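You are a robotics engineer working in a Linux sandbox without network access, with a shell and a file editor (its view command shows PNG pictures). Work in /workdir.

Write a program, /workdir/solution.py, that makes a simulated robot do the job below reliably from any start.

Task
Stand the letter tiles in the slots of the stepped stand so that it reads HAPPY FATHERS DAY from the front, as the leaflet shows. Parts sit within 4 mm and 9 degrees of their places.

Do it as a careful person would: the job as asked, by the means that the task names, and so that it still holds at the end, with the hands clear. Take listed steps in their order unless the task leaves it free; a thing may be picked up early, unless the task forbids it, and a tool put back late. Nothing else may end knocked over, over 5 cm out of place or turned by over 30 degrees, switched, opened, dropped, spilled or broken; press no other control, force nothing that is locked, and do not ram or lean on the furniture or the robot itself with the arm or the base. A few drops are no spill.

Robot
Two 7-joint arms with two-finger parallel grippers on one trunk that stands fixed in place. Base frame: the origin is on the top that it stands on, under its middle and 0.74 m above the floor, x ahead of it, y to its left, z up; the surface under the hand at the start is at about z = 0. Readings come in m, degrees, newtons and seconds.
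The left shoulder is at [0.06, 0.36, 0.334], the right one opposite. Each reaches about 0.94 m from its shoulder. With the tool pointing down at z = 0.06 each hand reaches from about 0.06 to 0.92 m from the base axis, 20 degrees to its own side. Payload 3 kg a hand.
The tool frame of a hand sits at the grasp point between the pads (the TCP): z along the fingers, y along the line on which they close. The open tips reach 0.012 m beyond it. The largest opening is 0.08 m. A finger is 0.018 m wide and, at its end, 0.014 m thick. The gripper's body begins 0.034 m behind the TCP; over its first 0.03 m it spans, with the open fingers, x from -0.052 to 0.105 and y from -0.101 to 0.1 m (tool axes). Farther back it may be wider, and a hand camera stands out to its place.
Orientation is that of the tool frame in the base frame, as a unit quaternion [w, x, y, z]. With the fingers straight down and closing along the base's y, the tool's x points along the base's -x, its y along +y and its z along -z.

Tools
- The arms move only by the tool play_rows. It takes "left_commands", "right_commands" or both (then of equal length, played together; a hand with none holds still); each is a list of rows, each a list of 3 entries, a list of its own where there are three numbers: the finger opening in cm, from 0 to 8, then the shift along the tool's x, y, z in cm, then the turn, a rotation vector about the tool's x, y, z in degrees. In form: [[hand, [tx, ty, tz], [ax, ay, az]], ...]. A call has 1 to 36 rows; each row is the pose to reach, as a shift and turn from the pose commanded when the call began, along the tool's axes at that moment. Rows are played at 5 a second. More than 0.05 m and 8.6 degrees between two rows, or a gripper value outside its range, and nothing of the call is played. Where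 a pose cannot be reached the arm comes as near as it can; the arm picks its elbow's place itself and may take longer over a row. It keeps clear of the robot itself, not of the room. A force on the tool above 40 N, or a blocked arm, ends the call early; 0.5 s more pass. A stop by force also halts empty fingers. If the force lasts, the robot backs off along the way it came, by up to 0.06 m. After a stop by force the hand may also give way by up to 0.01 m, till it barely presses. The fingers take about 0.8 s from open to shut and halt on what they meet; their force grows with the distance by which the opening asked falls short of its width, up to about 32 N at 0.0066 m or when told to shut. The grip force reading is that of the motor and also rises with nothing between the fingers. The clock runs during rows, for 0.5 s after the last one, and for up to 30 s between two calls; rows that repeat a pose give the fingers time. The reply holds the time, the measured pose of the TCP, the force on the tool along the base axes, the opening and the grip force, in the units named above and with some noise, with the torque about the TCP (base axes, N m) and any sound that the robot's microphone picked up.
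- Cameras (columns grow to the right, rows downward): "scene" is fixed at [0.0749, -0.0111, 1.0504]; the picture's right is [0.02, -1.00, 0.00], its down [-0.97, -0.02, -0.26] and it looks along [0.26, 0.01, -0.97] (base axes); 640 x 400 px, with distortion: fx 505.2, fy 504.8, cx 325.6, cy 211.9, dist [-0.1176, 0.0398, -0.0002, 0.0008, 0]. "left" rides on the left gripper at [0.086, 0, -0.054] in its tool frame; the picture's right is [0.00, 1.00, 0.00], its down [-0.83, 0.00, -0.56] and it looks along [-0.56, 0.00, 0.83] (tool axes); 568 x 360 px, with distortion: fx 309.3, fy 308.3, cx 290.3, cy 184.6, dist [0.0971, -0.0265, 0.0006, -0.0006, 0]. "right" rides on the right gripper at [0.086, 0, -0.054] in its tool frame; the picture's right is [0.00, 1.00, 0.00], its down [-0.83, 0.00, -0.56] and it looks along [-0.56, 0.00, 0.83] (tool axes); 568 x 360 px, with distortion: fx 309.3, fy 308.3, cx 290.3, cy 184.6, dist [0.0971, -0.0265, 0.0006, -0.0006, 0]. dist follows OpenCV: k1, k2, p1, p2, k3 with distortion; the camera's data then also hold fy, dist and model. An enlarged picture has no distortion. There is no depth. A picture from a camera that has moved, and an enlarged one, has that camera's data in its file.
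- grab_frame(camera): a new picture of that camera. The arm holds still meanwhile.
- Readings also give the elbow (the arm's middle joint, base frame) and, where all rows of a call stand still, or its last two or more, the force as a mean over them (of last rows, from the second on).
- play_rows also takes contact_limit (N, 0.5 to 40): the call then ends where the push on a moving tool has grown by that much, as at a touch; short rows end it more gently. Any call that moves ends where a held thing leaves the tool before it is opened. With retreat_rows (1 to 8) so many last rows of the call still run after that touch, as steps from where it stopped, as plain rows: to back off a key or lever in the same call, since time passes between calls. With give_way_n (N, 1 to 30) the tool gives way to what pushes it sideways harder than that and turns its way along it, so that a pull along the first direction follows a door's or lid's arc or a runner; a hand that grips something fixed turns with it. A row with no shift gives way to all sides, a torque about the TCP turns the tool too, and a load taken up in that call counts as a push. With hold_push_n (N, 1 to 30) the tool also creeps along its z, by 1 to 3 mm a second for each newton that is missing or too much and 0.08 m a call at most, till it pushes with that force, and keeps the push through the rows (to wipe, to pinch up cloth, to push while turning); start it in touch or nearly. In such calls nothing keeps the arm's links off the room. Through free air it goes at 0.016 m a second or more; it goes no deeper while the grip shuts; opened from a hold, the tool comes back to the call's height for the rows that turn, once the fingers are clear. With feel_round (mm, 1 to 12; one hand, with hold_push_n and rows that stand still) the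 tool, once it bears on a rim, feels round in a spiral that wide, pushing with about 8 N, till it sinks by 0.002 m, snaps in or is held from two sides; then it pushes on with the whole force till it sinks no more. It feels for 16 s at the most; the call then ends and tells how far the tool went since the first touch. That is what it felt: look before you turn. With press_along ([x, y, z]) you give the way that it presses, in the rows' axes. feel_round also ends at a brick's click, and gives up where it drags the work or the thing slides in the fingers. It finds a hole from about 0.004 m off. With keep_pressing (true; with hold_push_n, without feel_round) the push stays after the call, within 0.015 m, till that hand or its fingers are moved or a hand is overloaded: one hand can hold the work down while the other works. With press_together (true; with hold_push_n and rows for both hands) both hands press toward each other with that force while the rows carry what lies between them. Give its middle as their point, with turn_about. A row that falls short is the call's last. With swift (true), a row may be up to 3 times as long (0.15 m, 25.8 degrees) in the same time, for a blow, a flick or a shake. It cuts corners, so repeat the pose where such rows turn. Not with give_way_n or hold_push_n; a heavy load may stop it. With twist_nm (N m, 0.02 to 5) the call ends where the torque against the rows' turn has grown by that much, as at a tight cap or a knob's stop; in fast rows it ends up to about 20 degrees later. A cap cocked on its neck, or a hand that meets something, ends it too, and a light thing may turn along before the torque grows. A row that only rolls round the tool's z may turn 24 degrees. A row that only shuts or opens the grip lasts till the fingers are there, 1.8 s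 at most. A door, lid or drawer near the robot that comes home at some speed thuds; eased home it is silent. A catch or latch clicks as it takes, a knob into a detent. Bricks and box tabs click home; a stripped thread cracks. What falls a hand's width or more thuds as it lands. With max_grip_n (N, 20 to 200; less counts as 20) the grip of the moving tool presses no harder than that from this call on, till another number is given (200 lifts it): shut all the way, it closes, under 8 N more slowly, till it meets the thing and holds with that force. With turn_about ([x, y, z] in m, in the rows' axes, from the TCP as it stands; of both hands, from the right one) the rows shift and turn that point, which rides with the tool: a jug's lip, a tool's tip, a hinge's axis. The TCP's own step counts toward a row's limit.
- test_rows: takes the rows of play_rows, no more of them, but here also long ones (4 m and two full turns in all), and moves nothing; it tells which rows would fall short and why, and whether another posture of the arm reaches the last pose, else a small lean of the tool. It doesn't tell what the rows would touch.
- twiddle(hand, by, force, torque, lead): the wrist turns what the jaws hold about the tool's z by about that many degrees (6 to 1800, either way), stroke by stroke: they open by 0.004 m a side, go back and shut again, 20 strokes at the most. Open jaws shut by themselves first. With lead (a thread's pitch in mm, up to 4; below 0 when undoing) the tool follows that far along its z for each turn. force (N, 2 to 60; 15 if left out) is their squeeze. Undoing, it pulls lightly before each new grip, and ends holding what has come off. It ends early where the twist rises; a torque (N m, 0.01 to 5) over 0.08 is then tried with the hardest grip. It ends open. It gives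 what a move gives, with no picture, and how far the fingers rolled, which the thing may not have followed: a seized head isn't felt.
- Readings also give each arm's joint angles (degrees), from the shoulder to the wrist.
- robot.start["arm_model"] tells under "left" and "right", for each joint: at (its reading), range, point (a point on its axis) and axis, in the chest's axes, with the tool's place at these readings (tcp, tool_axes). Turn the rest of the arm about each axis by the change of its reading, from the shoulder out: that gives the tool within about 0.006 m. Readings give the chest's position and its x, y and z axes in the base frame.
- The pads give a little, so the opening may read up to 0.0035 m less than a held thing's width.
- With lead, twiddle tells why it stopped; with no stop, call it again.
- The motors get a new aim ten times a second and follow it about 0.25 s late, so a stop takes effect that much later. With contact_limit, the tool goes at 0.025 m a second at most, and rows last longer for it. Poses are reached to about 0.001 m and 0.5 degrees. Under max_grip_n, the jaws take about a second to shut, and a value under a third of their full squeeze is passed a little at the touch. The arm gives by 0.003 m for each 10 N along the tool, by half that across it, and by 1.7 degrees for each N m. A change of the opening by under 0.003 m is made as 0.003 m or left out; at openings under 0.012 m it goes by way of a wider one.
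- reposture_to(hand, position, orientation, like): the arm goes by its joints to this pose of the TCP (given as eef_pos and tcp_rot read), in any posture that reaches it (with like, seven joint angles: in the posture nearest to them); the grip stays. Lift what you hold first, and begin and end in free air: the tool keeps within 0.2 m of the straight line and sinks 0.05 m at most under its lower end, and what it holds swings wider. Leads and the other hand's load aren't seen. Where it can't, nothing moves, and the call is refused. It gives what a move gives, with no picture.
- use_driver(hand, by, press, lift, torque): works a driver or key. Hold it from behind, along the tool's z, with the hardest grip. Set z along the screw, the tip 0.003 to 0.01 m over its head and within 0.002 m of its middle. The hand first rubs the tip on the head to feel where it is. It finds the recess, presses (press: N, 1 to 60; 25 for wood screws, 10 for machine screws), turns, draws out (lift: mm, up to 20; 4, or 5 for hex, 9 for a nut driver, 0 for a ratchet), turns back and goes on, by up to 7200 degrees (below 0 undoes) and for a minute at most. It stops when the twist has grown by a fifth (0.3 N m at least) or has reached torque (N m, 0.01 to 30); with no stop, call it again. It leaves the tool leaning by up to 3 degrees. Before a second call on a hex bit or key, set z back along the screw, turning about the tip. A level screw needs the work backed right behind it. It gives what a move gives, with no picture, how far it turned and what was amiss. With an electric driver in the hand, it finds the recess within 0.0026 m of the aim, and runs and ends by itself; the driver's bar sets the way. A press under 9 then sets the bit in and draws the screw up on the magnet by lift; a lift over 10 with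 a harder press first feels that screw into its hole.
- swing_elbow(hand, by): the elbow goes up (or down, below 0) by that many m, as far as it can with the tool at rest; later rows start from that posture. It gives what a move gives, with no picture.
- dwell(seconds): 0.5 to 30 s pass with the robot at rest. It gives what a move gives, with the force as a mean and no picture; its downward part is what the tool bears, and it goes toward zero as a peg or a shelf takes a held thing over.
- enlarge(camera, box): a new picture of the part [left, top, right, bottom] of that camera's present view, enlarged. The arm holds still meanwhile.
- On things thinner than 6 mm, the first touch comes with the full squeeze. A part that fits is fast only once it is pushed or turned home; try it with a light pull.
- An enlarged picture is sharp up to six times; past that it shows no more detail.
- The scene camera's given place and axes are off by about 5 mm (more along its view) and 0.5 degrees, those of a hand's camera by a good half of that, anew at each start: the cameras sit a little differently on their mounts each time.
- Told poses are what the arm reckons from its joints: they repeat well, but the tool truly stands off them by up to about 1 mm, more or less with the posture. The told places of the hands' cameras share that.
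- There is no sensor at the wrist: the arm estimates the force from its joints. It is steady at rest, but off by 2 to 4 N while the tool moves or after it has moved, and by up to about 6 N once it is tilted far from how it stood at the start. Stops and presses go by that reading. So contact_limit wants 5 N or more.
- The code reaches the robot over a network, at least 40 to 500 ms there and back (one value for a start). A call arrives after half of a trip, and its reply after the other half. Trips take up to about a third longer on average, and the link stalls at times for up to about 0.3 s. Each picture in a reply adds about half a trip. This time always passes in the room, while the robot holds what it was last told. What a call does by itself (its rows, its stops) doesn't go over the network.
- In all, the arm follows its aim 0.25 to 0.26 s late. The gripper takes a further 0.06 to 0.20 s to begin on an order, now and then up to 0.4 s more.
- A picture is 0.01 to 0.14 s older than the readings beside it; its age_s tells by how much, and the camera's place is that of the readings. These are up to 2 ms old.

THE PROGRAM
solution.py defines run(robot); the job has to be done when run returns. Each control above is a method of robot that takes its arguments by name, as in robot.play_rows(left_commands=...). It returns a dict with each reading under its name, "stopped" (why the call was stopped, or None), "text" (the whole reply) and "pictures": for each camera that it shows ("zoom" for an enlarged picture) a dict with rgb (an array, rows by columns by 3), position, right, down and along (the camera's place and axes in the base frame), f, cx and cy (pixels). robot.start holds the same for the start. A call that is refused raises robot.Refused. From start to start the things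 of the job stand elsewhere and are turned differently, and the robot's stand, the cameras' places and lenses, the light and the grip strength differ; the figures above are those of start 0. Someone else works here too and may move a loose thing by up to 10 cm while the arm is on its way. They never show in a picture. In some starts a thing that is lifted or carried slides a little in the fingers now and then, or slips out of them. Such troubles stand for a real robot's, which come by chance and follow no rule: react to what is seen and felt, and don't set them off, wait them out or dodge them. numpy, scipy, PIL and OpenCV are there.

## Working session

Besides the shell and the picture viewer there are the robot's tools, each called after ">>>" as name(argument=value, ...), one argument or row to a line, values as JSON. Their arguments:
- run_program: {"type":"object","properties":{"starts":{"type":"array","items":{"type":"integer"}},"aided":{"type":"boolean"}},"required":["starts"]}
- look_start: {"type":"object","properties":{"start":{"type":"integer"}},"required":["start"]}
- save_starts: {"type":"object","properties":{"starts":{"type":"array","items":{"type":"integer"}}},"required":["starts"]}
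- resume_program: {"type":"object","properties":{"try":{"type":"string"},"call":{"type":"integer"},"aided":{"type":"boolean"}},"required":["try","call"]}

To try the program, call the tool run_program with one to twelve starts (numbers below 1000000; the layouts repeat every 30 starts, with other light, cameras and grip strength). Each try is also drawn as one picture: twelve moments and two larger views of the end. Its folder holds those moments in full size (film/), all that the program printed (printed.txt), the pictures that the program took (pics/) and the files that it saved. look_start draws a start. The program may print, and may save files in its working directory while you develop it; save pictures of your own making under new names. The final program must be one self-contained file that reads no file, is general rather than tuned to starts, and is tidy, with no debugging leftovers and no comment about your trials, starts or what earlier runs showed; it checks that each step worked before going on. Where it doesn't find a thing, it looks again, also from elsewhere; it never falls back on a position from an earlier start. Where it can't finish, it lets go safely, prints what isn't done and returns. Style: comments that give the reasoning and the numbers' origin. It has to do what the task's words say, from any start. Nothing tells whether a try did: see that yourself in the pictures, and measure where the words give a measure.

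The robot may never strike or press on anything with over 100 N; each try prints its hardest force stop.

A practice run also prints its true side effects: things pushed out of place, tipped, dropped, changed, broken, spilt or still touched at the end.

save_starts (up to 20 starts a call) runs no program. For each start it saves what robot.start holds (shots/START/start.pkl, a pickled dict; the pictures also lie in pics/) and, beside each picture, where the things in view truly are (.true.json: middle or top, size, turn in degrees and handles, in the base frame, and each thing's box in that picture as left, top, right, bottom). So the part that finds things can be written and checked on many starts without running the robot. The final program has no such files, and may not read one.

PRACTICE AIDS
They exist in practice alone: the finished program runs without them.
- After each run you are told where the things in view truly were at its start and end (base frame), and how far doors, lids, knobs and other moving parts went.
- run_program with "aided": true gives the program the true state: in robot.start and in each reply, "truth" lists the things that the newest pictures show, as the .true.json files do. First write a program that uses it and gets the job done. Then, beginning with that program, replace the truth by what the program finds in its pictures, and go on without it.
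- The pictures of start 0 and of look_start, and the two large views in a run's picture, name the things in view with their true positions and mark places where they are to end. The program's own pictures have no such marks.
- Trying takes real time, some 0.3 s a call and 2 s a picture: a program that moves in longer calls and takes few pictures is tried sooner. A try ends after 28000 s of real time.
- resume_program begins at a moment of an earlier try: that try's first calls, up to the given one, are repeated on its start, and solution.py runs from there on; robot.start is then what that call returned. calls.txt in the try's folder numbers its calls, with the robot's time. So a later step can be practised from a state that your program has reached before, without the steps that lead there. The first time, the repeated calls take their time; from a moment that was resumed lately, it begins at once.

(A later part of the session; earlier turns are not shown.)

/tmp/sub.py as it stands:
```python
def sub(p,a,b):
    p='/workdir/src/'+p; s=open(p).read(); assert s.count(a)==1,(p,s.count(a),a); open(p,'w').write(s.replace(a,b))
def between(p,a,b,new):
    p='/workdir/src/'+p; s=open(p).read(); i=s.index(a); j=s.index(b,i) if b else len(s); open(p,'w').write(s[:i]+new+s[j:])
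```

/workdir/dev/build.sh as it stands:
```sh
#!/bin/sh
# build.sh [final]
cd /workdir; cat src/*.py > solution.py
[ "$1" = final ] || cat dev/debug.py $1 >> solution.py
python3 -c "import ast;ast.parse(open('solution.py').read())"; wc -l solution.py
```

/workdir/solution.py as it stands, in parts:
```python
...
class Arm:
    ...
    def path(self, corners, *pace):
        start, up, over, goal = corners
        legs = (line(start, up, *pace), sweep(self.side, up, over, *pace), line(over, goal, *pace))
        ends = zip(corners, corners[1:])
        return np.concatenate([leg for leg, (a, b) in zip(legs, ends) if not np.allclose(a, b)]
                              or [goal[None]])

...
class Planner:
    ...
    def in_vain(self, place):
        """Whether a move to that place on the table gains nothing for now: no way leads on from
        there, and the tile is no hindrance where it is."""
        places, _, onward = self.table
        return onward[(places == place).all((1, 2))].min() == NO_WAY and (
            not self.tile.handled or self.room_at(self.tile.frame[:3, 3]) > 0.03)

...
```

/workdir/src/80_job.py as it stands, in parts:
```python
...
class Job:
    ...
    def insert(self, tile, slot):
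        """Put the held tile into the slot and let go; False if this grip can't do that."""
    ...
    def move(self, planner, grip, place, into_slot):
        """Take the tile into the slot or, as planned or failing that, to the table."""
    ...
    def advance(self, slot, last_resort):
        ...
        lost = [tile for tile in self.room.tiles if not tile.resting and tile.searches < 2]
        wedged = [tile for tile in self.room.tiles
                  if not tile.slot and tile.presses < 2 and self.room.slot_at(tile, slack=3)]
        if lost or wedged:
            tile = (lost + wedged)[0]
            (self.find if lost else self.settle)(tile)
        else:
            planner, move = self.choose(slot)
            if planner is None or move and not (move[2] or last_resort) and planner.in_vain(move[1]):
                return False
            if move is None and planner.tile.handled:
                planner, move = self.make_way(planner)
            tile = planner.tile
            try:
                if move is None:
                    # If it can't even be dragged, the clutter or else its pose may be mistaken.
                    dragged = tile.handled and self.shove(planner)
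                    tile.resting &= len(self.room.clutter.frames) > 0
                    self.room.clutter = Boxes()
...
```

```bash
cd /workdir && cat > /tmp/e2.py <<'EOF'
import sys; sys.path.insert(0,'/tmp')
from sub import *
sub('80_job.py','''            if planner is None or move and not (move[2] or last_resort) and planner.in_vain(move[1]):
                return False
''','''            to_table = move is not None and not move[2]
            if planner is None or to_table and not last_resort and planner.in_vain(move[1]):
                return False
''')
EOF
python /tmp/e2.py && awk 'length>100 {print FILENAME": "FNR": "$0}' src/*.py; sh dev/build.sh final && python -c "import ast,sys; ast.parse(open('solution.py').read()); import solution; print('ok')" && wc -l solution.py && cp solution.py dev/solution_final_e.py && grep -n "open(\|pickle\|truth\|debug\|log(" solution.py; sed -n 1,420p solution.py
```

```text
2028 solution.py
ok
2028 solution.py
230:            tones = np.log(blur(self.rgb, 2) + 1).reshape(-1, 3)
272:        return np.log(blur(self.rgb, 0.7) * np.exp(-self.camera.cast).astype(np.float32) + 10)
418:# The paints as log(red / green) and log(blue / green); then the table, and wood in light and shade.
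"""Stand the letter tiles in the stepped stand so that it reads HAPPY FATHERS DAY.

The hand cameras are first calibrated on the stand. Then, row by row in the leaflet's order, each
tile is found by its colour, checked by its letter, gripped, measured in the fingers together with
its slot, put in under a force limit and looked at again. A tile that no single grip can take to
its slot (it stands too near the robot, or it has slipped and fallen) is first set down on the
free table, and turned upright on the way if need be.

Lengths are in metres. The tile's and the stand's own axes are: x to the reader's right, y away
from the reader, z up. Sizes of things and of the hand were measured with the robot's cameras.
"""
import collections
import contextlib
import functools
import itertools

import cv2
import numpy as np
from scipy import ndimage
from scipy.spatial.transform import Rotation

# ---------------------------------------------------------------------------------- the things

TILE = np.array([0.016, 0.004, 0.022])          # half sizes
WORDS = ("HAPPY", "FATHERS", "DAY")             # top step first, as the leaflet orders them
STEP_TOP = (0.078, 0.050, 0.022)
STEP_Y = (0.046, 0.0, -0.046)                   # middles of the steps
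STEP = np.array([0.147, 0.023])                 # half length and half depth of a step
SLOT_Y = (0.038, -0.008, -0.054)
SLOT = np.array([0.01675, 0.00475])             # half sizes: 0.75 mm of play on each side
SLOT_PITCH = 0.040
SLOT_DEPTH = 0.011
CHAMFER = 0.0014                                # a slot looks dark from this far under the step
RACK = np.array([0.1045, 0.087, 0.007])         # half sizes of the boards that the tiles come in
RACK_FLOOR = 0.005                              # height of the floor of a rack's slots
SHEET = (0.21, 0.297, 28.0)                     # the A3 leaflet: half width, height, lean (degrees)

# ------------------------------------------------------------------------------------ geometry

UP = np.array([0.0, 0.0, 1.0])
CORNERS = np.array(list(itertools.product((-1.0, 1.0), repeat=3)))


def pose(rot=np.eye(3), at=(0, 0, 0)):
    """The 4 x 4 pose, or a stack of them, from rotations and places."""
    rot, at = np.asarray(rot, float), np.asarray(at, float)
    out = np.zeros(np.broadcast_shapes(rot.shape[:-2], at.shape[:-1]) + (4, 4))
    out[..., :3, :3], out[..., :3, 3], out[..., 3, 3] = rot, at, 1.0
    return out


def turn(axis, degrees):
    """The rotation about "x", "y" or "z" by an angle, or a stack of them."""
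    way = np.eye(3)["xyz".index(axis)]
    return Rotation.from_rotvec(np.multiply.outer(np.radians(degrees), way)).as_matrix()


def nudge(step):
    """The pose for a shift (first three numbers) and a rotation vector (last three)."""
    return pose(Rotation.from_rotvec(step[..., 3:]).as_matrix(), step[..., :3])


def step_of(frame):
    """The reverse of nudge."""
    return np.r_[frame[:3, 3], Rotation.from_matrix(frame[:3, :3]).as_rotvec()]


def apply(frame, points):
    return points @ np.swapaxes(frame[..., :3, :3], -1, -2) + frame[..., None, :3, 3]


def inverse(frame):
    return np.linalg.inv(frame)


def raised(frame, height):
    return pose(at=np.multiply.outer(height, UP)) @ frame


def difference(a, b):
    """The distance and the angle (degrees) between two poses."""
    angle = Rotation.from_matrix(a[:3, :3].T @ b[:3, :3]).magnitude()
    return np.linalg.norm(a[:3, 3] - b[:3, 3]), np.degrees(angle)


def squared(frame, way=UP):
    """The pose turned as little as may be to have one of its axes along that way."""
    axes = np.r_[frame[:3, :3].T, -frame[:3, :3].T]
    tip = Rotation.align_vectors(way, axes[(axes @ way).argmax()])[0]
    return pose(tip.as_matrix() @ frame[:3, :3], frame[:3, 3])


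def yaw_of(way):
    return np.degrees(np.arctan2(way[1], way[0]))


def pointing_down(yaw, lean=0.0):
    """Tool axes with the fingers down. At yaw 0 the camera is on the robot's side and looks
    ahead; a positive lean lifts the camera's side."""
    return turn("z", yaw) @ np.diag([-1.0, 1.0, -1.0]) @ turn("y", lean)


class Boxes:
    """Oriented boxes: all that the program knows of solid things is kept in this form."""

    def __init__(self, frames=(), halves=()):
        self.frames = np.array(frames, float).reshape(-1, 4, 4)
        self.halves = np.array(halves, float).reshape(-1, 3)

    @classmethod
    def spanning(cls, *spans):
        """Boxes along the axes, each given as (x0, x1, y0, y1, z0, z1)."""
        spans = np.array(spans, float).reshape(-1, 3, 2)
        return cls(pose(at=spans.mean(2)), abs(spans[..., 1] - spans[..., 0]) / 2)

    @classmethod
    def post(cls, x, y, radius, height):
        """An upright cylinder, taken as a prism of twelve sides."""
        return cls(pose(turn("z", np.arange(0, 180, 30)), (x, y, height / 2)),
                   [(radius, np.tan(np.pi / 12) * radius, height / 2)] * 6)

    def __add__(self, other):
        return Boxes(np.concatenate([self.frames, other.frames]),
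                     np.concatenate([self.halves, other.halves]))

    def moved(self, frame):
        return Boxes(frame @ self.frames, self.halves)

    def corners(self):
        return apply(self.frames, CORNERS * self.halves[:, None]).reshape(-1, 3)

    def distance(self, points):
        """From each point to the nearest box; below 0 inside."""
        best = np.full(points.shape[:-1], np.inf)
        for frame, half in zip(self.frames, self.halves):
            out = abs((points - frame[:3, 3]) @ frame[:3, :3]) - half
            best = np.minimum(best, np.linalg.norm(np.maximum(out, 0), axis=-1)
                              + np.minimum(out.max(-1), 0))
        return best

    def first_hit(self, eye, points):
        """The share of the way from the eye to each point at which a box is met (inf: none)."""
        best = np.full(points.shape[:-1], np.inf)
        for frame, half in zip(self.frames, self.halves):
            start, way = (eye - frame[:3, 3]) @ frame[:3, :3], (points - eye) @ frame[:3, :3]
            way = np.where(abs(way) < 1e-9, 1e-9, way)
            a, b = (-half - start) / way, (half - start) / way
            enter, leave = np.minimum(a, b).max(-1), np.maximum(a, b).min(-1)
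            best = np.where((enter < leave) & (enter > 0), np.minimum(best, enter), best)
        return best

    def gap(self, frames, others, enough=0.02):
        """The least gap to the other boxes, up to `enough`, with these boxes moved to each of
        the frames. The separating axis test gives it; it never overrates a gap."""
        middles, radii = apply(frames, self.frames[:, :3, 3]), np.linalg.norm(self.halves, axis=1)
        best = np.full(len(frames), enough)
        for frame, half in zip(others.frames, others.halves):
            which, box = np.nonzero(Boxes(frame, half).distance(middles) - radii < best[:, None])
            local = inverse(frame) @ frames[which] @ self.frames[box]
            rot, at = local[:, :3, :3], local[:, :3, 3]
            rough = (abs(at) - (abs(rot) * self.halves[box, None]).sum(2) - half).max(1)
            close = rough < best[which]
            which, box, rot, at, rough = (a[close] for a in (which, box, rot, at, rough))
            own = np.swapaxes(rot, 1, 2)
            crossed = np.cross(own[:, :, None], np.eye(3)).reshape(-1, 9, 3)
            axes = np.concatenate([own, crossed], 1)
            size = np.linalg.norm(axes, axis=2)
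            apart = (abs(axes @ at[..., None])[..., 0] - abs(axes) @ half
                     - (abs(axes @ rot) * self.halves[box, None]).sum(2))
            apart = np.where(size > 1e-3, apart / np.maximum(size, 1e-3), -1.0).max(1)
            np.minimum.at(best, which, np.maximum(apart, rough))
        return best


STAND_BOXES = Boxes.spanning(*[(-STEP[0], STEP[0], y - STEP[1], y + STEP[1], 0, top)
                               for y, top in zip(STEP_Y, STEP_TOP)])
TABLE = Boxes.spanning((-0.3, 0.9, -0.9, 0.9, -0.1, 0))
SHOULDER = np.array([0.06, 0.36, 0.334])        # the left one
MAST = Boxes.post(0, 0, 0.052, 0.045) + Boxes.spanning((-0.1, 0.045, -0.037, 0.037, 0, 1.0))
# The robot keeps its hands 105 mm from the axes of its arms' feet, and 90 mm from the slimmer
# columns over them.
ROBOT = sum((Boxes.post(SHOULDER[0], side * SHOULDER[1], *size)
             for side in (-1, 1) for size in ((0.106, 0.2), (0.092, 0.42))), MAST)
SLOTS = [(row, place) for row, word in enumerate(WORDS) for place in range(len(word))]


def letter_of(slot):
    return WORDS[slot[0]][slot[1]]


def mouth(slot):
    """The middle of a slot's opening, in the stand's axes."""
    row, place = slot
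    return np.array([(place - (len(WORDS[row]) - 1) / 2) * SLOT_PITCH, SLOT_Y[row], STEP_TOP[row]])


def seat(slot):
    """The pose of a tile that is home in the slot, in the stand's axes."""
    return pose(at=mouth(slot) + UP * (TILE[2] - SLOT_DEPTH))

# ------------------------------------------------------------------- pictures and fitting poses


class Camera:
    """What is learnt about one hand camera: its true seat on the hand and its colour cast."""

    def __init__(self):
        self.mount, self.cast = np.eye(4), None


class View:
    """One picture, freed of lens distortion, with the boxes of the hand that took it."""

    def __init__(self, picture, camera, hand):
        self.camera, self.hand = camera, hand
        self.told = pose(np.c_[picture["right"], picture["down"], picture["along"]],
                         picture["position"])
        self.focal = np.array([picture["f"], picture.get("fy", picture["f"])])
        self.middle = np.array([picture["cx"], picture["cy"]])
        lens = np.eye(3)
        lens[:2, :2], lens[:2, 2] = np.diag(self.focal), self.middle
        self.size = np.array(picture["rgb"].shape[1::-1])
        source = np.dstack(cv2.initUndistortRectifyMap(
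            lens, np.array(picture.get("dist", np.zeros(5))), None, lens, tuple(self.size),
            cv2.CV_32FC1))
        self.rgb = cv2.remap(picture["rgb"].astype(np.float32), source, None, cv2.INTER_CUBIC,
                             borderMode=cv2.BORDER_REPLICATE).clip(0, 255)
        self.valid = ((source > 2) & (source < self.size - 3)).all(2).astype(np.float32)
        if camera.cast is None:         # most of its first picture is the grey table
            tones = np.log(blur(self.rgb, 2) + 1).reshape(-1, 3)
            camera.cast = np.median(tones - tones[:, 1:2], 0)

    @property
    def frame(self):
        return self.told @ self.camera.mount

    @property
    def eye(self):
        return self.frame[:3, 3]

    def project(self, points, frame=None):
        frame = self.frame if frame is None else frame
        local = (points - frame[:3, 3]) @ frame[:3, :3]
        return local[..., :2] / np.maximum(local[..., 2:], 1e-3) * self.focal + self.middle

    def at(self, image, points):
        return sample(image, self.project(points))

    def sees(self, points, solids):
        """Whether points are in the picture, with nothing more than 1 mm in front of them."""
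        way = np.linalg.norm(points - self.eye, axis=-1)
        free = (solids + self.hand).first_hit(self.eye, points) * way > way - 0.001
        return free & (self.at(self.valid, points) > 0.99)

    def depth(self, solids):
        """For each pixel, the distance along the camera's axis to the nearest of the solids."""
        frame, depth = self.frame, np.full(self.rgb.shape[:2], np.inf, np.float32)
        for box, half in zip(solids.frames, solids.halves):
            corners = self.project(apply(box, CORNERS * half))
            low = np.clip(corners.min(0), 0, self.size).astype(int)
            high = np.clip(corners.max(0) + 2, 0, self.size).astype(int)
            pixels = np.dstack(np.meshgrid(*map(np.arange, low, high)))
            rays = np.dstack([(pixels - self.middle) / self.focal, np.ones(pixels.shape[:2])])
            part = depth[low[1]:high[1], low[0]:high[0]]
            part[:] = np.minimum(part, Boxes(box, half).first_hit(self.eye, apply(frame, rays)))
        return depth

    def tones(self):
        """Logarithms of the colours without the cast: their differences don't depend on shade.
        The 10 grey levels that are added keep the noise of dark pixels small."""
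        return np.log(blur(self.rgb, 0.7) * np.exp(-self.camera.cast).astype(np.float32) + 10)

    @property
    def hue(self):
        return self.tones[..., ::2] - self.tones[..., 1:2]

    def lines(self):
        """The edges in the picture, each as a vector at twice the angle of its normal, so that
        it doesn't matter which side is brighter. All but the faintest get the length 1."""
        slopes = [cv2.Sobel(blur(self.tones, 0.6), -1, *way) / 8 for way in ((1, 0), (0, 1))]
        doubled = ((slopes[0] + 1j * slopes[1]) ** 2).mean(2)
        doubled /= cv2.dilate(abs(doubled), np.ones((5, 5))) + 0.012 ** 2
        return blur(np.dstack([doubled.real, doubled.imag]) * self.valid[..., None], 0.6) * 1.3


def blur(image, sigma):
    return cv2.GaussianBlur(image.astype(np.float32), (0, 0), sigma)


def ramp(value, low, high):
    return np.clip((value - low) / (high - low), 0, 1)


def sample(image, pixels):
    """The image between its pixels; 0 outside it. OpenCV wants the places as a small table."""
    flat = np.clip(pixels, -1e4, 1e4).astype(np.float32).reshape(-1, 2)
    table = np.concatenate([flat, np.zeros((2048 - len(flat) % 2048, 2), np.float32)])
    values = cv2.remap(image.astype(np.float32, copy=False), table.reshape(-1, 2048, 2), None,
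                       cv2.INTER_LINEAR)
    values = values.reshape((-1,) + image.shape[2:])[:len(flat)]
    return values.reshape(pixels.shape[:-1] + image.shape[2:])


def grid(*axes):
    return np.stack(np.meshgrid(*axes, indexing="ij"), -1).reshape(-1, len(axes))


def stepped(frames, steps):
    """Poses shifted along the base's axes and turned about their own middles."""
    small = nudge(steps)
    return pose(small[..., :3, :3] @ frames[..., :3, :3], frames[..., :3, 3] + steps[..., :3])


def doubts(shifts, degrees, axes=np.eye(3)):
    """How far off a pose may be: six steps, along and about three axes (the columns)."""
    return np.r_[shifts, np.radians(degrees)][:, None] * np.kron(np.eye(2), axes.T)


def level_doubt(shift, degrees):
    """For a thing that can only slide and turn on its support."""
    return doubts((shift, shift, 0), (0, 0, degrees))


def free_doubt(shift, degrees):
    return doubts([shift] * 3, [degrees] * 3)


def climb(score, seeds, doubt, keep=30, rounds=14):
    """The pose of highest score, and that score. The best seeds each climb on their own by
    random steps that shrink, so that look-alike poses are all followed to their peaks."""
    rng = np.random.default_rng(0)
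    values = np.concatenate([score(seeds[i:i + 2000]) for i in range(0, len(seeds), 2000)])
    best = seeds[np.argsort(-values)[:keep]]
    for size in np.geomspace(1, 0.1, rounds):
        steps = rng.normal(size=(len(best), 24, 6)) @ doubt * size
        steps[:, 0] = 0
        tried = stepped(np.repeat(best, 24, 0), steps.reshape(-1, 6))
        values = score(tried).reshape(len(best), 24)
        best = tried[np.arange(len(best)) * 24 + values.argmax(1)]
    return best[values.max(1).argmax()], values.max()


def edge(start, end, count, bright=(0, 0, 0)):
    """Points along an edge. Each comes with the edge's direction, a direction across it (if one
    side is special), and whether that side is known to be the brighter."""
    way = np.subtract(end, start)
    return [np.r_[start + way * t, way / np.linalg.norm(way), bright, np.any(bright)]
            for t in np.linspace(0.1, 0.9, count)]


Trace = collections.namedtuple("Trace", "points pixels normals sides found")


def trace(view, frame, outline, solids, reach):
    """Look across each visible edge point of a thing at `frame` for the edge in the picture."""
    outline = outline[view.sees(apply(frame, outline[:, :3]), solids)]
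    points = apply(frame, outline[:, :3])
    pixels = view.project(points)
    along, aside = (view.project(apply(frame, outline[:, :3] + 1e-3 * way)) - pixels
                    for way in (outline[:, 3:6], outline[:, 6:9]))
    along /= np.linalg.norm(along, axis=1, keepdims=True) + 1e-9
    normals = along[:, ::-1] * [-1, 1]
    sides = np.sign((aside * normals).sum(1))
    distance = np.linalg.norm(points - view.eye, axis=1, keepdims=True)
    span = np.maximum(2, reach * view.focal[0] / distance)
    offsets = np.arange(-span.max(initial=2) - 2, span.max(initial=2) + 2, 0.25)
    across = pixels[:, None] + offsets[:, None] * normals[:, None]
    profile = sum(sample(view.rgb, across + k * along[:, None]) for k in (-1.2, 0, 1.2)) / 3
    slope = 4 * ndimage.gaussian_filter1d(profile, 2.5, axis=1, order=1)
    strength = np.where(outline[:, 9:], sides[:, None] * slope[..., 0],
                        np.linalg.norm(slope, axis=2) / 1.7)
    before, after = np.roll(strength, 1, 1), np.roll(strength, -1, 1)
    peaks = (strength >= before) & (strength > after) & (abs(offsets) <= span)
    merit = np.where(peaks, strength * np.exp(-(offsets / span) ** 2), 0)
    k = (np.arange(len(points)), merit.argmax(1))
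    bend = np.minimum(before[k] - 2 * strength[k] + after[k], -1e-6)
    offset = offsets[k[1]] + 0.25 * np.clip(0.5 * (before[k] - after[k]) / bend, -1, 1)
    # Grain makes slopes of up to about 2 grey levels a pixel.
    return Trace(outline[:, :3], pixels + offset[:, None] * normals, normals, sides, merit[k] > 2)


def adjust(views, traces, frame, doubt, mount_doubt=np.zeros((6, 6))):
    """The pose near `frame`, and the change of the camera's mount, that lay a thing's edges on
    the traced ones; also the share of its edge points that then lie within a pixel. Blur makes
    an outline swell or shrink by some 0.3 pixels; unless fitted too, that would pass for depth."""
    def misses(x):
        thing, mount = stepped(frame, x[:6] @ doubt), nudge(x[6:12] @ mount_doubt)
        return np.concatenate([
            ((view.project(apply(thing, t.points), view.frame @ mount) - t.pixels)
             * t.normals).sum(1) + 0.3 * x[12] * t.sides for view, t in zip(views, traces)])

    free = np.r_[doubt.any(1), mount_doubt.any(1), True]
    found, x = np.concatenate([t.found for t in traces]), np.zeros(13)
    for tolerance in (16, 4, 2, 1, 0.5, 0.5):       # pixels; larger misses count less and less
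        miss = misses(x)
        slopes = np.stack([(misses(x + 0.01 * e) - miss) * 100 if used else 0 * miss
                           for e, used in zip(np.eye(13), free)], 1)
        weighted = slopes.T * found / (tolerance ** 2 + miss ** 2)
        x -= np.linalg.solve(weighted @ slopes + np.eye(13), weighted @ miss + x)
    share = (found & (abs(misses(x)) < 1)).sum() / max(len(found), 20)
    return stepped(frame, x[:6] @ doubt), nudge(x[6:12] @ mount_doubt), share


def fit(views, outline, frame, doubt, solids, reaches=(0.003, 0.0015, 0.001), prior=None):
    """Refine a pose on the pictures' edges. `outline` gives the edges that an eye can see,
    `solids` what may hide them. What the edges leave open is taken from the prior pose."""
    prior = frame if prior is None else prior
    for reach in reaches:
        traces = [trace(view, frame, outline(apply(inverse(frame), view.eye[None])[0]),
                        solids(frame), reach) for view in views]
        frame, _, share = adjust(views, traces, prior, doubt)
    return frame, share, traces

# ------------------------------------------------------------- finding the stand and the others

# The paints as log(red / green) and log(blue / green); then the table, and wood in light and shade.
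PAINTS = dict(H=(0.88, -0.08), A=(0.16, -0.95), P=(-0.27, 0.45), Y=(-0.55, -0.48), F=(0.33, 0.53),
              T=(0.63, -0.5), E=(-0.6, -0.02), R=(0.65, 0.22))
```

>>> run_program(
  starts=[300,301,302,303,304,305,306,307,308,309,310,311],
  aided=false,
)

```text
start 300: the program ran to its end; ended at 1029 s after 503 calls; force stops 0; side effects: none; picture: runs/042_start300/film.png
truly, at the start (base frame, m): letter stand middle [0.363, -0.005, 0.039], turned 83.0 degrees; letter tile middle [0.25, 0.218, 0.027], turned -90.0 degrees; letter tile middle [0.335, -0.301, 0.027], turned -90.0 degrees; letter tile middle [0.42, 0.311, 0.027], turned -90.0 degrees; letter tile middle [0.25, -0.27, 0.027], turned -90.0 degrees; letter tile middle [0.25, 0.28, 0.027], turned -90.0 degrees; letter tile middle [0.25, -0.208, 0.027], turned -90.0 degrees; letter tile middle [0.335, 0.218, 0.027], turned -90.0 degrees; letter tile middle [0.335, -0.239, 0.027], turned -90.0 degrees; letter tile middle [0.335, 0.28, 0.027], turned -90.0 degrees; letter tile middle [0.42, -0.239, 0.027], turned -90.0 degrees; letter tile middle [0.335, 0.342, 0.027], turned -90.0 degrees; letter tile middle [0.25, -0.332, 0.027], turned -90.0 degrees; letter tile middle [0.42, 0.249, 0.027], turned -90.0 degrees; letter tile middle [0.25, 0.342, 0.027], turned -90.0 degrees; letter tile middle [0.42, -0.301, 0.027], turned -90.0 degrees
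truly, at the end (base frame, m): letter stand middle [0.363, -0.005, 0.039], turned 83.0 degrees; letter tile middle [0.315, -0.08, 0.089], turned 83.0 degrees; letter tile middle [0.36, -0.085, 0.061], turned 83.0 degrees; letter tile middle [0.33, 0.04, 0.089], turned 83.0 degrees; letter tile middle [0.325, 0.001, 0.089], turned 83.0 degrees; letter tile middle [0.422, 0.027, 0.033], turned 82.0 degrees; letter tile middle [0.355, -0.125, 0.061], turned 83.0 degrees; letter tile middle [0.416, -0.012, 0.033], turned 83.0 degrees; letter tile middle [0.366, -0.045, 0.061], turned 83.0 degrees; letter tile middle [0.37, -0.005, 0.061], turned 82.0 degrees; letter tile middle [0.376, 0.033, 0.061], turned 83.0 degrees; letter tile middle [0.381, 0.073, 0.061], turned 82.0 degrees; letter tile middle [0.386, 0.113, 0.061], turned 83.0 degrees; letter tile middle [0.411, -0.051, 0.033], turned 83.0 degrees; letter tile middle [0.32, -0.039, 0.089], turned 83.0 degrees; letter tile middle [0.336, 0.079, 0.089], turned 83.0 degrees
HAPPY, letter 3: the arm stopped on its way
The stand reads HAPPY FATHERS DAY

start 301: the program ran to its end; ended at 808 s after 452 calls; force stops 0; side effects: none; picture: runs/042_start301/film.png
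truly, at the start (base frame, m): letter stand middle [0.28, -0.012, 0.039], turned -8.0 degrees; letter tile middle [0.25, 0.218, 0.027], turned -90.0 degrees; letter tile middle [0.335, -0.301, 0.027], turned -90.0 degrees; letter tile middle [0.42, 0.311, 0.027], turned -90.0 degrees; letter tile middle [0.25, -0.27, 0.027], turned -90.0 degrees; letter tile middle [0.25, 0.28, 0.027], turned -90.0 degrees; letter tile middle [0.25, -0.208, 0.027], turned -90.0 degrees; letter tile middle [0.335, 0.218, 0.027], turned -90.0 degrees; letter tile middle [0.335, -0.239, 0.027], turned -90.0 degrees; letter tile middle [0.335, 0.28, 0.027], turned -90.0 degrees; letter tile middle [0.42, -0.239, 0.027], turned -90.0 degrees; letter tile middle [0.335, 0.342, 0.027], turned -90.0 degrees; letter tile middle [0.25, -0.332, 0.027], turned -90.0 degrees; letter tile middle [0.42, 0.249, 0.027], turned -90.0 degrees; letter tile middle [0.25, 0.342, 0.027], turned -90.0 degrees; letter tile middle [0.42, -0.301, 0.027], turned -90.0 degrees
truly, at the end (base frame, m): letter stand middle [0.28, -0.012, 0.039], turned -8.0 degrees; letter tile middle [0.206, 0.037, 0.089], turned -8.0 degrees; letter tile middle [0.272, -0.066, 0.033], turned -8.0 degrees; letter tile middle [0.324, 0.02, 0.089], turned -8.0 degrees; letter tile middle [0.285, 0.025, 0.089], turned -9.0 degrees; letter tile middle [0.312, -0.072, 0.033], turned -8.0 degrees; letter tile middle [0.16, -0.003, 0.061], turned -8.0 degrees; letter tile middle [0.199, -0.008, 0.061], turned -8.0 degrees; letter tile middle [0.239, -0.015, 0.061], turned -8.0 degrees; letter tile middle [0.278, -0.02, 0.061], turned -8.0 degrees; letter tile middle [0.318, -0.026, 0.061], turned -9.0 degrees; letter tile middle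 [0.357, -0.032, 0.061], turned -8.0 degrees; letter tile middle [0.397, -0.038, 0.061], turned -8.0 degrees; letter tile middle [0.232, -0.06, 0.033], turned -8.0 degrees; letter tile middle [0.246, 0.032, 0.089], turned -8.0 degrees; letter tile middle [0.364, 0.014, 0.089], turned -9.0 degrees
The stand reads HAPPY FATHERS DAY

start 302: the program ran to its end; ended at 1567 s after 691 calls; force stops 0; side effects: none; picture: runs/042_start302/film.png
truly, at the start (base frame, m): letter stand middle [0.339, 0.02, 0.039], turned 70.0 degrees; letter tile middle [0.25, 0.218, 0.027], turned -90.0 degrees; letter tile middle [0.335, -0.301, 0.027], turned -90.0 degrees; letter tile middle [0.42, 0.311, 0.027], turned -90.0 degrees; letter tile middle [0.25, -0.27, 0.027], turned -90.0 degrees; letter tile middle [0.25, 0.28, 0.027], turned -90.0 degrees; letter tile middle [0.25, -0.208, 0.027], turned -90.0 degrees; letter tile middle [0.335, 0.218, 0.027], turned -90.0 degrees; letter tile middle [0.335, -0.239, 0.027], turned -90.0 degrees; letter tile middle [0.335, 0.28, 0.027], turned -90.0 degrees; letter tile middle [0.42, -0.239, 0.027], turned -90.0 degrees; letter tile middle [0.335, 0.342, 0.027], turned -90.0 degrees; letter tile middle [0.25, -0.332, 0.027], turned -90.0 degrees; letter tile middle [0.42, 0.249, 0.027], turned -90.0 degrees; letter tile middle [0.25, 0.342, 0.027], turned -90.0 degrees; letter tile middle [0.42, -0.301, 0.027], turned -90.0 degrees
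truly, at the end (base frame, m): letter stand middle [0.339, 0.02, 0.039], turned 70.0 degrees; letter tile middle [0.346, 0.017, 0.061], turned 70.0 degrees; letter tile middle [0.389, 0.002, 0.033], turned 70.0 degrees; letter tile middle [0.317, 0.07, 0.089], turned 70.0 degrees; letter tile middle [0.303, 0.033, 0.089], turned 70.0 degrees; letter tile middle [0.403, 0.04, 0.033], turned 70.0 degrees; letter tile middle [0.305, -0.095, 0.061], turned 70.0 degrees; letter tile middle [0.318, -0.058, 0.061], turned 70.0 degrees; letter tile middle [0.332, -0.02, 0.061], turned 70.0 degrees; letter tile middle [0.275, -0.041, 0.089], turned 70.0 degrees; letter tile middle [0.36, 0.056, 0.061], turned 70.0 degrees; letter tile middle [0.374, 0.093, 0.061], turned 69.0 degrees; letter tile middle [0.387, 0.13, 0.061], turned 69.0 degrees; letter tile middle [0.376, -0.035, 0.033], turned 70.0 degrees; letter tile middle [0.289, -0.004, 0.089], turned 70.0 degrees; letter tile middle [0.33, 0.109, 0.089], turned 70.0 degrees
FATHERS, letter 1: the tile left the fingers
FATHERS, letter 1: the fingers closed to 0 mm on the F
FATHERS, letter 6: the tile left the fingers
The stand reads HAPPY FATHERS DAY

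start 303: the program ran to its end; ended at 1140 s after 564 calls; force stops 0; side effects: none; picture: runs/042_start303/film.png
truly, at the start (base frame, m): letter stand middle [0.332, -0.095, 0.039], turned 120.0 degrees; letter tile middle [0.25, 0.118, 0.027], turned -90.0 degrees; letter tile middle [0.335, -0.401, 0.027], turned -90.0 degrees; letter tile middle [0.42, 0.211, 0.027], turned -90.0 degrees; letter tile middle [0.25, -0.37, 0.027], turned -90.0 degrees; letter tile middle [0.25, 0.18, 0.027], turned -90.0 degrees; letter tile middle [0.25, -0.308, 0.027], turned -90.0 degrees; letter tile middle [0.335, 0.118, 0.027], turned -90.0 degrees; letter tile middle [0.335, -0.339, 0.027], turned -90.0 degrees; letter tile middle [0.335, 0.18, 0.027], turned -90.0 degrees; letter tile middle [0.42, -0.339, 0.027], turned -90.0 degrees; letter tile middle [0.335, 0.242, 0.027], turned -90.0 degrees; letter tile middle [0.25, -0.432, 0.027], turned -90.0 degrees; letter tile middle [0.42, 0.149, 0.027], turned -90.0 degrees; letter tile middle [0.25, 0.242, 0.027], turned -90.0 degrees; letter tile middle [0.42, -0.401, 0.027], turned -90.0 degrees
truly, at the end (base frame, m): letter stand middle [0.332, -0.095, 0.039], turned 120.0 degrees; letter tile middle [0.34, -0.183, 0.089], turned 120.0 degrees; letter tile middle [0.379, -0.068, 0.033], turned 120.0 degrees; letter tile middle [0.279, -0.079, 0.089], turned 121.0 degrees; letter tile middle [0.299, -0.114, 0.089], turned 120.0 degrees; letter tile middle [0.359, -0.033, 0.033], turned 120.0 degrees; letter tile middle [0.399, -0.194, 0.061], turned 120.0 degrees; letter tile middle [0.379, -0.16, 0.061], turned 120.0 degrees; letter tile middle [0.359, -0.125, 0.061], turned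 120.0 degrees; letter tile middle [0.339, -0.09, 0.061], turned 120.0 degrees; letter tile middle [0.319, -0.057, 0.061], turned 121.0 degrees; letter tile middle [0.298, -0.021, 0.061], turned 120.0 degrees; letter tile middle [0.279, 0.012, 0.061], turned 120.0 degrees; letter tile middle [0.399, -0.102, 0.033], turned 120.0 degrees; letter tile middle [0.319, -0.148, 0.089], turned 120.0 degrees; letter tile middle [0.259, -0.045, 0.089], turned 121.0 degrees
FATHERS, letter 7: the tile left the fingers
The stand reads HAPPY FATHERS DAY

start 304: the program ran to its end; ended at 702 s after 431 calls; force stops 0; side effects: none; picture: runs/042_start304/film.png
truly, at the start (base frame, m): letter stand middle [0.311, 0.06, 0.039], turned -103.0 degrees; letter tile middle [0.25, 0.268, 0.027], turned -90.0 degrees; letter tile middle [0.335, -0.251, 0.027], turned -90.0 degrees; letter tile middle [0.42, 0.361, 0.027], turned -90.0 degrees; letter tile middle [0.25, -0.22, 0.027], turned -90.0 degrees; letter tile middle [0.25, 0.33, 0.027], turned -90.0 degrees; letter tile middle [0.25, -0.158, 0.027], turned -90.0 degrees; letter tile middle [0.335, 0.268, 0.027], turned -90.0 degrees; letter tile middle [0.335, -0.189, 0.027], turned -90.0 degrees; letter tile middle [0.335, 0.33, 0.027], turned -90.0 degrees; letter tile middle [0.42, -0.189, 0.027], turned -90.0 degrees; letter tile middle [0.335, 0.392, 0.027], turned -90.0 degrees; letter tile middle [0.25, -0.282, 0.027], turned -90.0 degrees; letter tile middle [0.42, 0.299, 0.027], turned -90.0 degrees; letter tile middle [0.25, 0.392, 0.027], turned -90.0 degrees; letter tile middle [0.42, -0.251, 0.027], turned -90.0 degrees
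truly, at the end (base frame, m): letter stand middle [0.311, 0.06, 0.039], turned -103.0 degrees; letter tile middle [0.366, 0.129, 0.089], turned -103.0 degrees; letter tile middle [0.321, 0.139, 0.061], turned -103.0 degrees; letter tile middle [0.347, 0.051, 0.089], turned -103.0 degrees; letter tile middle [0.339, 0.012, 0.089], turned -103.0 degrees; letter tile middle [0.329, -0.026, 0.089], turned -103.0 degrees; letter tile middle [0.33, 0.178, 0.061], turned -103.0 degrees; letter tile middle [0.258, 0.072, 0.033], turned -103.0 degrees; letter tile middle [0.312, 0.1, 0.061], turned -103.0 degrees; letter tile middle [0.303, 0.062, 0.061], turned -103.0 degrees; letter tile middle [0.294, 0.023, 0.061], turned -103.0 degrees; letter tile middle [0.285, -0.017, 0.061], turned -103.0 degrees; letter tile middle [0.276, -0.055, 0.061], turned -103.0 degrees; letter tile middle [0.267, 0.11, 0.033], turned -103.0 degrees; letter tile middle [0.357, 0.091, 0.089], turned -103.0 degrees; letter tile middle [0.249, 0.032, 0.033], turned -103.0 degrees
The stand reads HAPPY FATHERS DAY

start 305: the program ran to its end; ended at 847 s after 463 calls; force stops 0; side effects: none; picture: runs/042_start305/film.png
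truly, at the start (base frame, m): letter stand middle [0.304, -0.059, 0.039], turned -17.0 degrees; letter tile middle [0.25, 0.168, 0.027], turned -90.0 degrees; letter tile middle [0.335, -0.351, 0.027], turned -90.0 degrees; letter tile middle [0.42, 0.261, 0.027], turned -90.0 degrees; letter tile middle [0.25, -0.32, 0.027], turned -90.0 degrees; letter tile middle [0.25, 0.23, 0.027], turned -90.0 degrees; letter tile middle [0.25, -0.258, 0.027], turned -90.0 degrees; letter tile middle [0.335, 0.168, 0.027], turned -90.0 degrees; letter tile middle [0.335, -0.289, 0.027], turned -90.0 degrees; letter tile middle [0.335, 0.23, 0.027], turned -90.0 degrees; letter tile middle [0.42, -0.289, 0.027], turned -90.0 degrees; letter tile middle [0.335, 0.292, 0.027], turned -90.0 degrees; letter tile middle [0.25, -0.382, 0.027], turned -90.0 degrees; letter tile middle [0.42, 0.199, 0.027], turned -90.0 degrees; letter tile middle [0.25, 0.292, 0.027], turned -90.0 degrees; letter tile middle [0.42, -0.351, 0.027], turned -90.0 degrees
truly, at the end (base frame, m): letter stand middle [0.302, -0.059, 0.039], turned -17.0 degrees; letter tile middle [0.299, -0.067, 0.061], turned -17.0 degrees; letter tile middle [0.285, -0.111, 0.033], turned -17.0 degrees; letter tile middle [0.351, -0.035, 0.089], turned -17.0 degrees; letter tile middle [0.313, -0.023, 0.089], turned -18.0 degrees; letter tile middle [0.324, -0.123, 0.033], turned -17.0 degrees; letter tile middle [0.185, -0.031, 0.061], turned -17.0 degrees; letter tile middle [0.222, -0.043, 0.061], turned -17.0 degrees; letter tile middle [0.261, -0.055, 0.061], turned -18.0 degrees; letter tile middle [0.237, 0.001, 0.089], turned -17.0 degrees; letter tile middle [0.337, -0.079, 0.061], turned -17.0 degrees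; letter tile middle [0.375, -0.091, 0.061], turned -18.0 degrees; letter tile middle [0.414, -0.103, 0.061], turned -18.0 degrees; letter tile middle [0.247, -0.099, 0.033], turned -17.0 degrees; letter tile middle [0.275, -0.011, 0.089], turned -17.0 degrees; letter tile middle [0.39, -0.047, 0.089], turned -17.0 degrees
The stand reads HAPPY FATHERS DAY

start 306: the program ran to its end; ended at 1123 s after 608 calls; force stops 0; side effects: none; picture: runs/042_start306/film.png
truly, at the start (base frame, m): letter stand middle [0.305, -0.089, 0.039], turned -77.0 degrees; letter tile middle [0.25, 0.118, 0.027], turned -90.0 degrees; letter tile middle [0.335, -0.401, 0.027], turned -90.0 degrees; letter tile middle [0.42, 0.211, 0.027], turned -90.0 degrees; letter tile middle [0.25, -0.37, 0.027], turned -90.0 degrees; letter tile middle [0.25, 0.18, 0.027], turned -90.0 degrees; letter tile middle [0.25, -0.308, 0.027], turned -90.0 degrees; letter tile middle [0.335, 0.118, 0.027], turned -90.0 degrees; letter tile middle [0.335, -0.339, 0.027], turned -90.0 degrees; letter tile middle [0.335, 0.18, 0.027], turned -90.0 degrees; letter tile middle [0.42, -0.339, 0.027], turned -90.0 degrees; letter tile middle [0.335, 0.242, 0.027], turned -90.0 degrees; letter tile middle [0.25, -0.432, 0.027], turned -90.0 degrees; letter tile middle [0.42, 0.149, 0.027], turned -90.0 degrees; letter tile middle [0.25, 0.242, 0.027], turned -90.0 degrees; letter tile middle [0.42, -0.401, 0.027], turned -90.0 degrees
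truly, at the end (base frame, m): letter stand middle [0.305, -0.089, 0.039], turned -77.0 degrees; letter tile middle [0.323, -0.002, 0.089], turned -77.0 degrees; letter tile middle [0.332, -0.041, 0.089], turned -77.0 degrees; letter tile middle [0.351, -0.119, 0.089], turned -77.0 degrees; letter tile middle [0.342, -0.081, 0.089], turned -77.0 degrees; letter tile middle [0.262, -0.14, 0.033], turned -77.0 degrees; letter tile middle [0.27, 0.026, 0.061], turned -77.0 degrees; letter tile middle [0.252, -0.101, 0.033], turned -77.0 degrees; letter tile middle [0.288, -0.052, 0.061], turned -77.0 degrees; letter tile middle [0.297, -0.091, 0.061], turned -77.0 degrees; letter tile middle [0.306, -0.13, 0.061], turned -77.0 degrees; letter tile middle [0.315, -0.168, 0.061], turned -77.0 degrees; letter tile middle [0.324, -0.208, 0.061], turned -77.0 degrees; letter tile middle [0.243, -0.062, 0.033], turned -77.0 degrees; letter tile middle [0.279, -0.013, 0.061], turned -77.0 degrees; letter tile middle [0.36, -0.158, 0.089], turned -77.0 degrees
FATHERS, letter 7: the S didn't stay where it was put
The stand reads HAPPY FATHERS DAY

start 307: the program ran to its end; ended at 734 s after 454 calls; force stops 0; side effects: none; picture: runs/042_start307/film.png
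truly, at the start (base frame, m): letter stand middle [0.273, -0.03, 0.039], turned -161.0 degrees; letter tile middle [0.25, 0.218, 0.027], turned -90.0 degrees; letter tile middle [0.335, -0.301, 0.027], turned -90.0 degrees; letter tile middle [0.42, 0.311, 0.027], turned -90.0 degrees; letter tile middle [0.25, -0.27, 0.027], turned -90.0 degrees; letter tile middle [0.25, 0.28, 0.027], turned -90.0 degrees; letter tile middle [0.25, -0.208, 0.027], turned -90.0 degrees; letter tile middle [0.335, 0.218, 0.027], turned -90.0 degrees; letter tile middle [0.335, -0.239, 0.027], turned -90.0 degrees; letter tile middle [0.335, 0.28, 0.027], turned -90.0 degrees; letter tile middle [0.42, -0.239, 0.027], turned -90.0 degrees; letter tile middle [0.335, 0.342, 0.027], turned -90.0 degrees; letter tile middle [0.25, -0.332, 0.027], turned -90.0 degrees; letter tile middle [0.42, 0.249, 0.027], turned -90.0 degrees; letter tile middle [0.25, 0.342, 0.027], turned -90.0 degrees; letter tile middle [0.42, -0.301, 0.027], turned -90.0 degrees
truly, at the end (base frame, m): letter stand middle [0.274, -0.029, 0.039], turned -161.0 degrees; letter tile middle [0.271, -0.021, 0.061], turned -161.0 degrees; letter tile middle [0.346, 0.005, 0.061], turned -161.0 degrees; letter tile middle [0.286, -0.065, 0.089], turned -161.0 degrees; letter tile middle [0.248, -0.078, 0.089], turned -161.0 degrees; letter tile middle [0.211, -0.091, 0.089], turned -161.0 degrees; letter tile middle [0.384, 0.017, 0.061], turned -161.0 degrees; letter tile middle [0.256, 0.022, 0.033], turned -161.0 degrees; letter tile middle [0.309, -0.009, 0.061], turned -161.0 degrees; letter tile middle [0.362, -0.039, 0.089], turned -161.0 degrees; letter tile middle [0.234, -0.034, 0.061], turned -161.0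 degrees; letter tile middle [0.195, -0.048, 0.061], turned -161.0 degrees; letter tile middle [0.158, -0.06, 0.061], turned -161.0 degrees; letter tile middle [0.294, 0.035, 0.033], turned -161.0 degrees; letter tile middle [0.324, -0.052, 0.089], turned -161.0 degrees; letter tile middle [0.218, 0.009, 0.033], turned -161.0 degrees
The stand reads HAPPY FATHERS DAY

start 308: the program ran to its end; ended at 1209 s after 624 calls; force stops 0; side effects: none; picture: runs/042_start308/film.png
truly, at the start (base frame, m): letter stand middle [0.341, 0.032, 0.039], turned -54.0 degrees; letter tile middle [0.25, 0.268, 0.027], turned -90.0 degrees; letter tile middle [0.335, -0.251, 0.027], turned -90.0 degrees; letter tile middle [0.42, 0.361, 0.027], turned -90.0 degrees; letter tile middle [0.25, -0.22, 0.027], turned -90.0 degrees; letter tile middle [0.25, 0.33, 0.027], turned -90.0 degrees; letter tile middle [0.25, -0.158, 0.027], turned -90.0 degrees; letter tile middle [0.335, 0.268, 0.027], turned -90.0 degrees; letter tile middle [0.335, -0.189, 0.027], turned -90.0 degrees; letter tile middle [0.335, 0.33, 0.027], turned -90.0 degrees; letter tile middle [0.42, -0.189, 0.027], turned -90.0 degrees; letter tile middle [0.335, 0.392, 0.027], turned -90.0 degrees; letter tile middle [0.25, -0.282, 0.027], turned -90.0 degrees; letter tile middle [0.42, 0.299, 0.027], turned -90.0 degrees; letter tile middle [0.25, 0.392, 0.027], turned -90.0 degrees; letter tile middle [0.42, -0.251, 0.027], turned -90.0 degrees
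truly, at the end (base frame, m): letter stand middle [0.341, 0.032, 0.039], turned -54.0 degrees; letter tile middle [0.325, 0.119, 0.089], turned -54.0 degrees; letter tile middle [0.288, 0.093, 0.061], turned -54.0 degrees; letter tile middle [0.372, 0.054, 0.089], turned -54.0 degrees; letter tile middle [0.395, 0.022, 0.089], turned -54.0 degrees; letter tile middle [0.418, -0.011, 0.089], turned -54.0 degrees; letter tile middle [0.265, 0.125, 0.061], turned -54.0 degrees; letter tile middle [0.297, 0.0, 0.033], turned -54.0 degrees; letter tile middle [0.311, 0.059, 0.061], turned -55.0 degrees; letter tile middle [0.334, 0.027, 0.061], turned -54.0 degrees; letter tile middle [0.358, -0.005, 0.061], turned -54.0 degrees; letter tile middle [0.381, -0.038, 0.061], turned -54.0 degrees; letter tile middle [0.405, -0.07, 0.061], turned -54.0 degrees; letter tile middle [0.274, 0.033, 0.033], turned -54.0 degrees; letter tile middle [0.349, 0.087, 0.089], turned -55.0 degrees; letter tile middle [0.321, -0.032, 0.033], turned -54.0 degrees
HAPPY, letter 4: the tile left the fingers
FATHERS, letter 2: the hand met something on its way to the A
FATHERS, letter 6: the tile left the fingers
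The stand reads HAPPY FATHERS DAY

start 309: the program ran to its end; ended at 855 s after 465 calls; force stops 0; side effects: none; picture: runs/042_start309/film.png
truly, at the start (base frame, m): letter stand middle [0.305, 0.037, 0.039], turned -159.0 degrees; letter tile middle [0.25, 0.218, 0.027], turned -90.0 degrees; letter tile middle [0.335, -0.301, 0.027], turned -90.0 degrees; letter tile middle [0.42, 0.311, 0.027], turned -90.0 degrees; letter tile middle [0.25, -0.27, 0.027], turned -90.0 degrees; letter tile middle [0.25, 0.28, 0.027], turned -90.0 degrees; letter tile middle [0.25, -0.208, 0.027], turned -90.0 degrees; letter tile middle [0.335, 0.218, 0.027], turned -90.0 degrees; letter tile middle [0.335, -0.239, 0.027], turned -90.0 degrees; letter tile middle [0.335, 0.28, 0.027], turned -90.0 degrees; letter tile middle [0.42, -0.239, 0.027], turned -90.0 degrees; letter tile middle [0.335, 0.342, 0.027], turned -90.0 degrees; letter tile middle [0.25, -0.332, 0.027], turned -90.0 degrees; letter tile middle [0.42, 0.249, 0.027], turned -90.0 degrees; letter tile middle [0.25, 0.342, 0.027], turned -90.0 degrees; letter tile middle [0.42, -0.301, 0.027], turned -90.0 degrees
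truly, at the end (base frame, m): letter stand middle [0.305, 0.037, 0.039], turned -159.0 degrees; letter tile middle [0.303, 0.044, 0.061], turned -159.0 degrees; letter tile middle [0.377, 0.073, 0.061], turned -159.0 degrees; letter tile middle [0.319, 0.001, 0.089], turned -159.0 degrees; letter tile middle [0.282, -0.013, 0.089], turned -159.0 degrees; letter tile middle [0.245, -0.027, 0.089], turned -159.0 degrees; letter tile middle [0.414, 0.087, 0.061], turned -159.0 degrees; letter tile middle [0.286, 0.087, 0.033], turned -159.0 degrees; letter tile middle [0.34, 0.058, 0.061], turned -159.0 degrees; letter tile middle [0.394, 0.03, 0.089], turned -159.0 degrees; letter tile middle [0.265, 0.029, 0.061], turned -158.0 degrees; letter tile middle [0.191, 0.0, 0.061], turned -159.0 degrees; letter tile middle [0.323, 0.102, 0.033], turned -159.0 degrees; letter tile middle [0.356, 0.015, 0.089], turned -159.0 degrees
The stand reads HAPPY FATHERS DAY

start 310: the program ran to its end; ended at 745 s after 438 calls; force stops 0; side effects: none; picture: runs/042_start310/film.png
truly, at the start (base frame, m): letter stand middle [0.344, 0.009, 0.039], turned -81.0 degrees; letter tile middle [0.25, 0.218, 0.027], turned -90.0 degrees; letter tile middle [0.335, -0.301, 0.027], turned -90.0 degrees; letter tile middle [0.42, 0.311, 0.027], turned -90.0 degrees; letter tile middle [0.25, -0.27, 0.027], turned -90.0 degrees; letter tile middle [0.25, 0.28, 0.027], turned -90.0 degrees; letter tile middle [0.25, -0.208, 0.027], turned -90.0 degrees; letter tile middle [0.335, 0.218, 0.027], turned -90.0 degrees; letter tile middle [0.335, -0.239, 0.027], turned -90.0 degrees; letter tile middle [0.335, 0.28, 0.027], turned -90.0 degrees; letter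 tile middle [0.42, -0.239, 0.027], turned -90.0 degrees; letter tile middle [0.335, 0.342, 0.027], turned -90.0 degrees; letter tile middle [0.25, -0.332, 0.027], turned -90.0 degrees; letter tile middle [0.42, 0.249, 0.027], turned -90.0 degrees; letter tile middle [0.25, 0.342, 0.027], turned -90.0 degrees; letter tile middle [0.42, -0.301, 0.027], turned -90.0 degrees
truly, at the end (base frame, m): letter stand middle [0.344, 0.009, 0.039], turned -81.0 degrees; letter tile middle [0.336, 0.008, 0.061], turned -81.0 degrees; letter tile middle [0.323, 0.086, 0.061], turned -81.0 degrees; letter tile middle [0.388, -0.025, 0.089], turned -81.0 degrees; letter tile middle [0.382, 0.016, 0.089], turned -81.0 degrees; letter tile middle [0.394, -0.063, 0.089], turned -81.0 degrees; letter tile middle [0.317, 0.126, 0.061], turned -81.0 degrees; letter tile middle [0.291, 0.0, 0.033], turned -81.0 degrees; letter tile middle [0.33, 0.048, 0.061], turned -81.0 degrees; letter tile middle [0.369, 0.094, 0.089], turned -81.0 degrees; letter tile middle [0.342, -0.032, 0.061], turned -80.0 degrees; letter tile middle [0.349, -0.071, 0.061], turned -81.0 degrees; letter tile middle [0.355, -0.11, 0.061], turned -81.0 degrees; letter tile middle [0.284, 0.039, 0.033], turned -81.0 degrees; letter tile middle [0.376, 0.055, 0.089], turned -81.0 degrees; letter tile middle [0.297, -0.039, 0.033], turned -80.0 degrees
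The stand reads HAPPY FATHERS DAY

start 311: the program ran to its end; ended at 1256 s after 673 calls; force stops 0; side effects: none; picture: runs/042_start311/film.png
truly, at the start (base frame, m): letter stand middle [0.27, 0.034, 0.039], turned 18.0 degrees; letter tile middle [0.2, 0.268, 0.027], turned -90.0 degrees; letter tile middle [0.285, -0.251, 0.027], turned -90.0 degrees; letter tile middle [0.37, 0.361, 0.027], turned -90.0 degrees; letter tile middle [0.2, -0.22, 0.027], turned -90.0 degrees; letter tile middle [0.2, 0.33, 0.027], turned -90.0 degrees; letter tile middle [0.2, -0.158, 0.027], turned -90.0 degrees; letter tile middle [0.285, 0.268, 0.027], turned -90.0 degrees; letter tile middle [0.285, -0.189, 0.027], turned -90.0 degrees; letter tile middle [0.285, 0.33, 0.027], turned -90.0 degrees; letter tile middle [0.37, -0.189, 0.027], turned -90.0 degrees; letter tile middle [0.285, 0.392, 0.027], turned -90.0 degrees; letter tile middle [0.2, -0.282, 0.027], turned -90.0 degrees; letter tile middle [0.37, 0.299, 0.027], turned -90.0 degrees; letter tile middle [0.2, 0.392, 0.027], turned -90.0 degrees; letter tile middle [0.37, -0.251, 0.027], turned -90.0 degrees
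truly, at the end (base frame, m): letter stand middle [0.27, 0.034, 0.039], turned 18.0 degrees; letter tile middle [0.183, 0.045, 0.089], turned 17.0 degrees; letter tile middle [0.197, 0.002, 0.061], turned 18.0 degrees; letter tile middle [0.296, 0.082, 0.089], turned 18.0 degrees; letter tile middle [0.259, 0.07, 0.089], turned 19.0 degrees; letter tile middle [0.334, 0.095, 0.089], turned 18.0 degrees; letter tile middle [0.159, -0.011, 0.061], turned 19.0 degrees; letter tile middle [0.287, -0.017, 0.033], turned 18.0 degrees; letter tile middle [0.235, 0.014, 0.061], turned 18.0 degrees; letter tile middle [0.273, 0.026, 0.061], turned 18.0 degrees; letter tile middle [0.311, 0.039, 0.061], turned 18.0 degrees; letter tile middle [0.348, 0.051, 0.061], turned 18.0 degrees; letter tile middle [0.387, 0.064, 0.061], turned 19.0 degrees; letter tile middle [0.25, -0.03, 0.033], turned 18.0 degrees; letter tile middle [0.221, 0.057, 0.089], turned 18.0 degrees; letter tile middle [0.326, -0.004, 0.033], turned 18.0 degrees
The stand reads HAPPY FATHERS DAY
```

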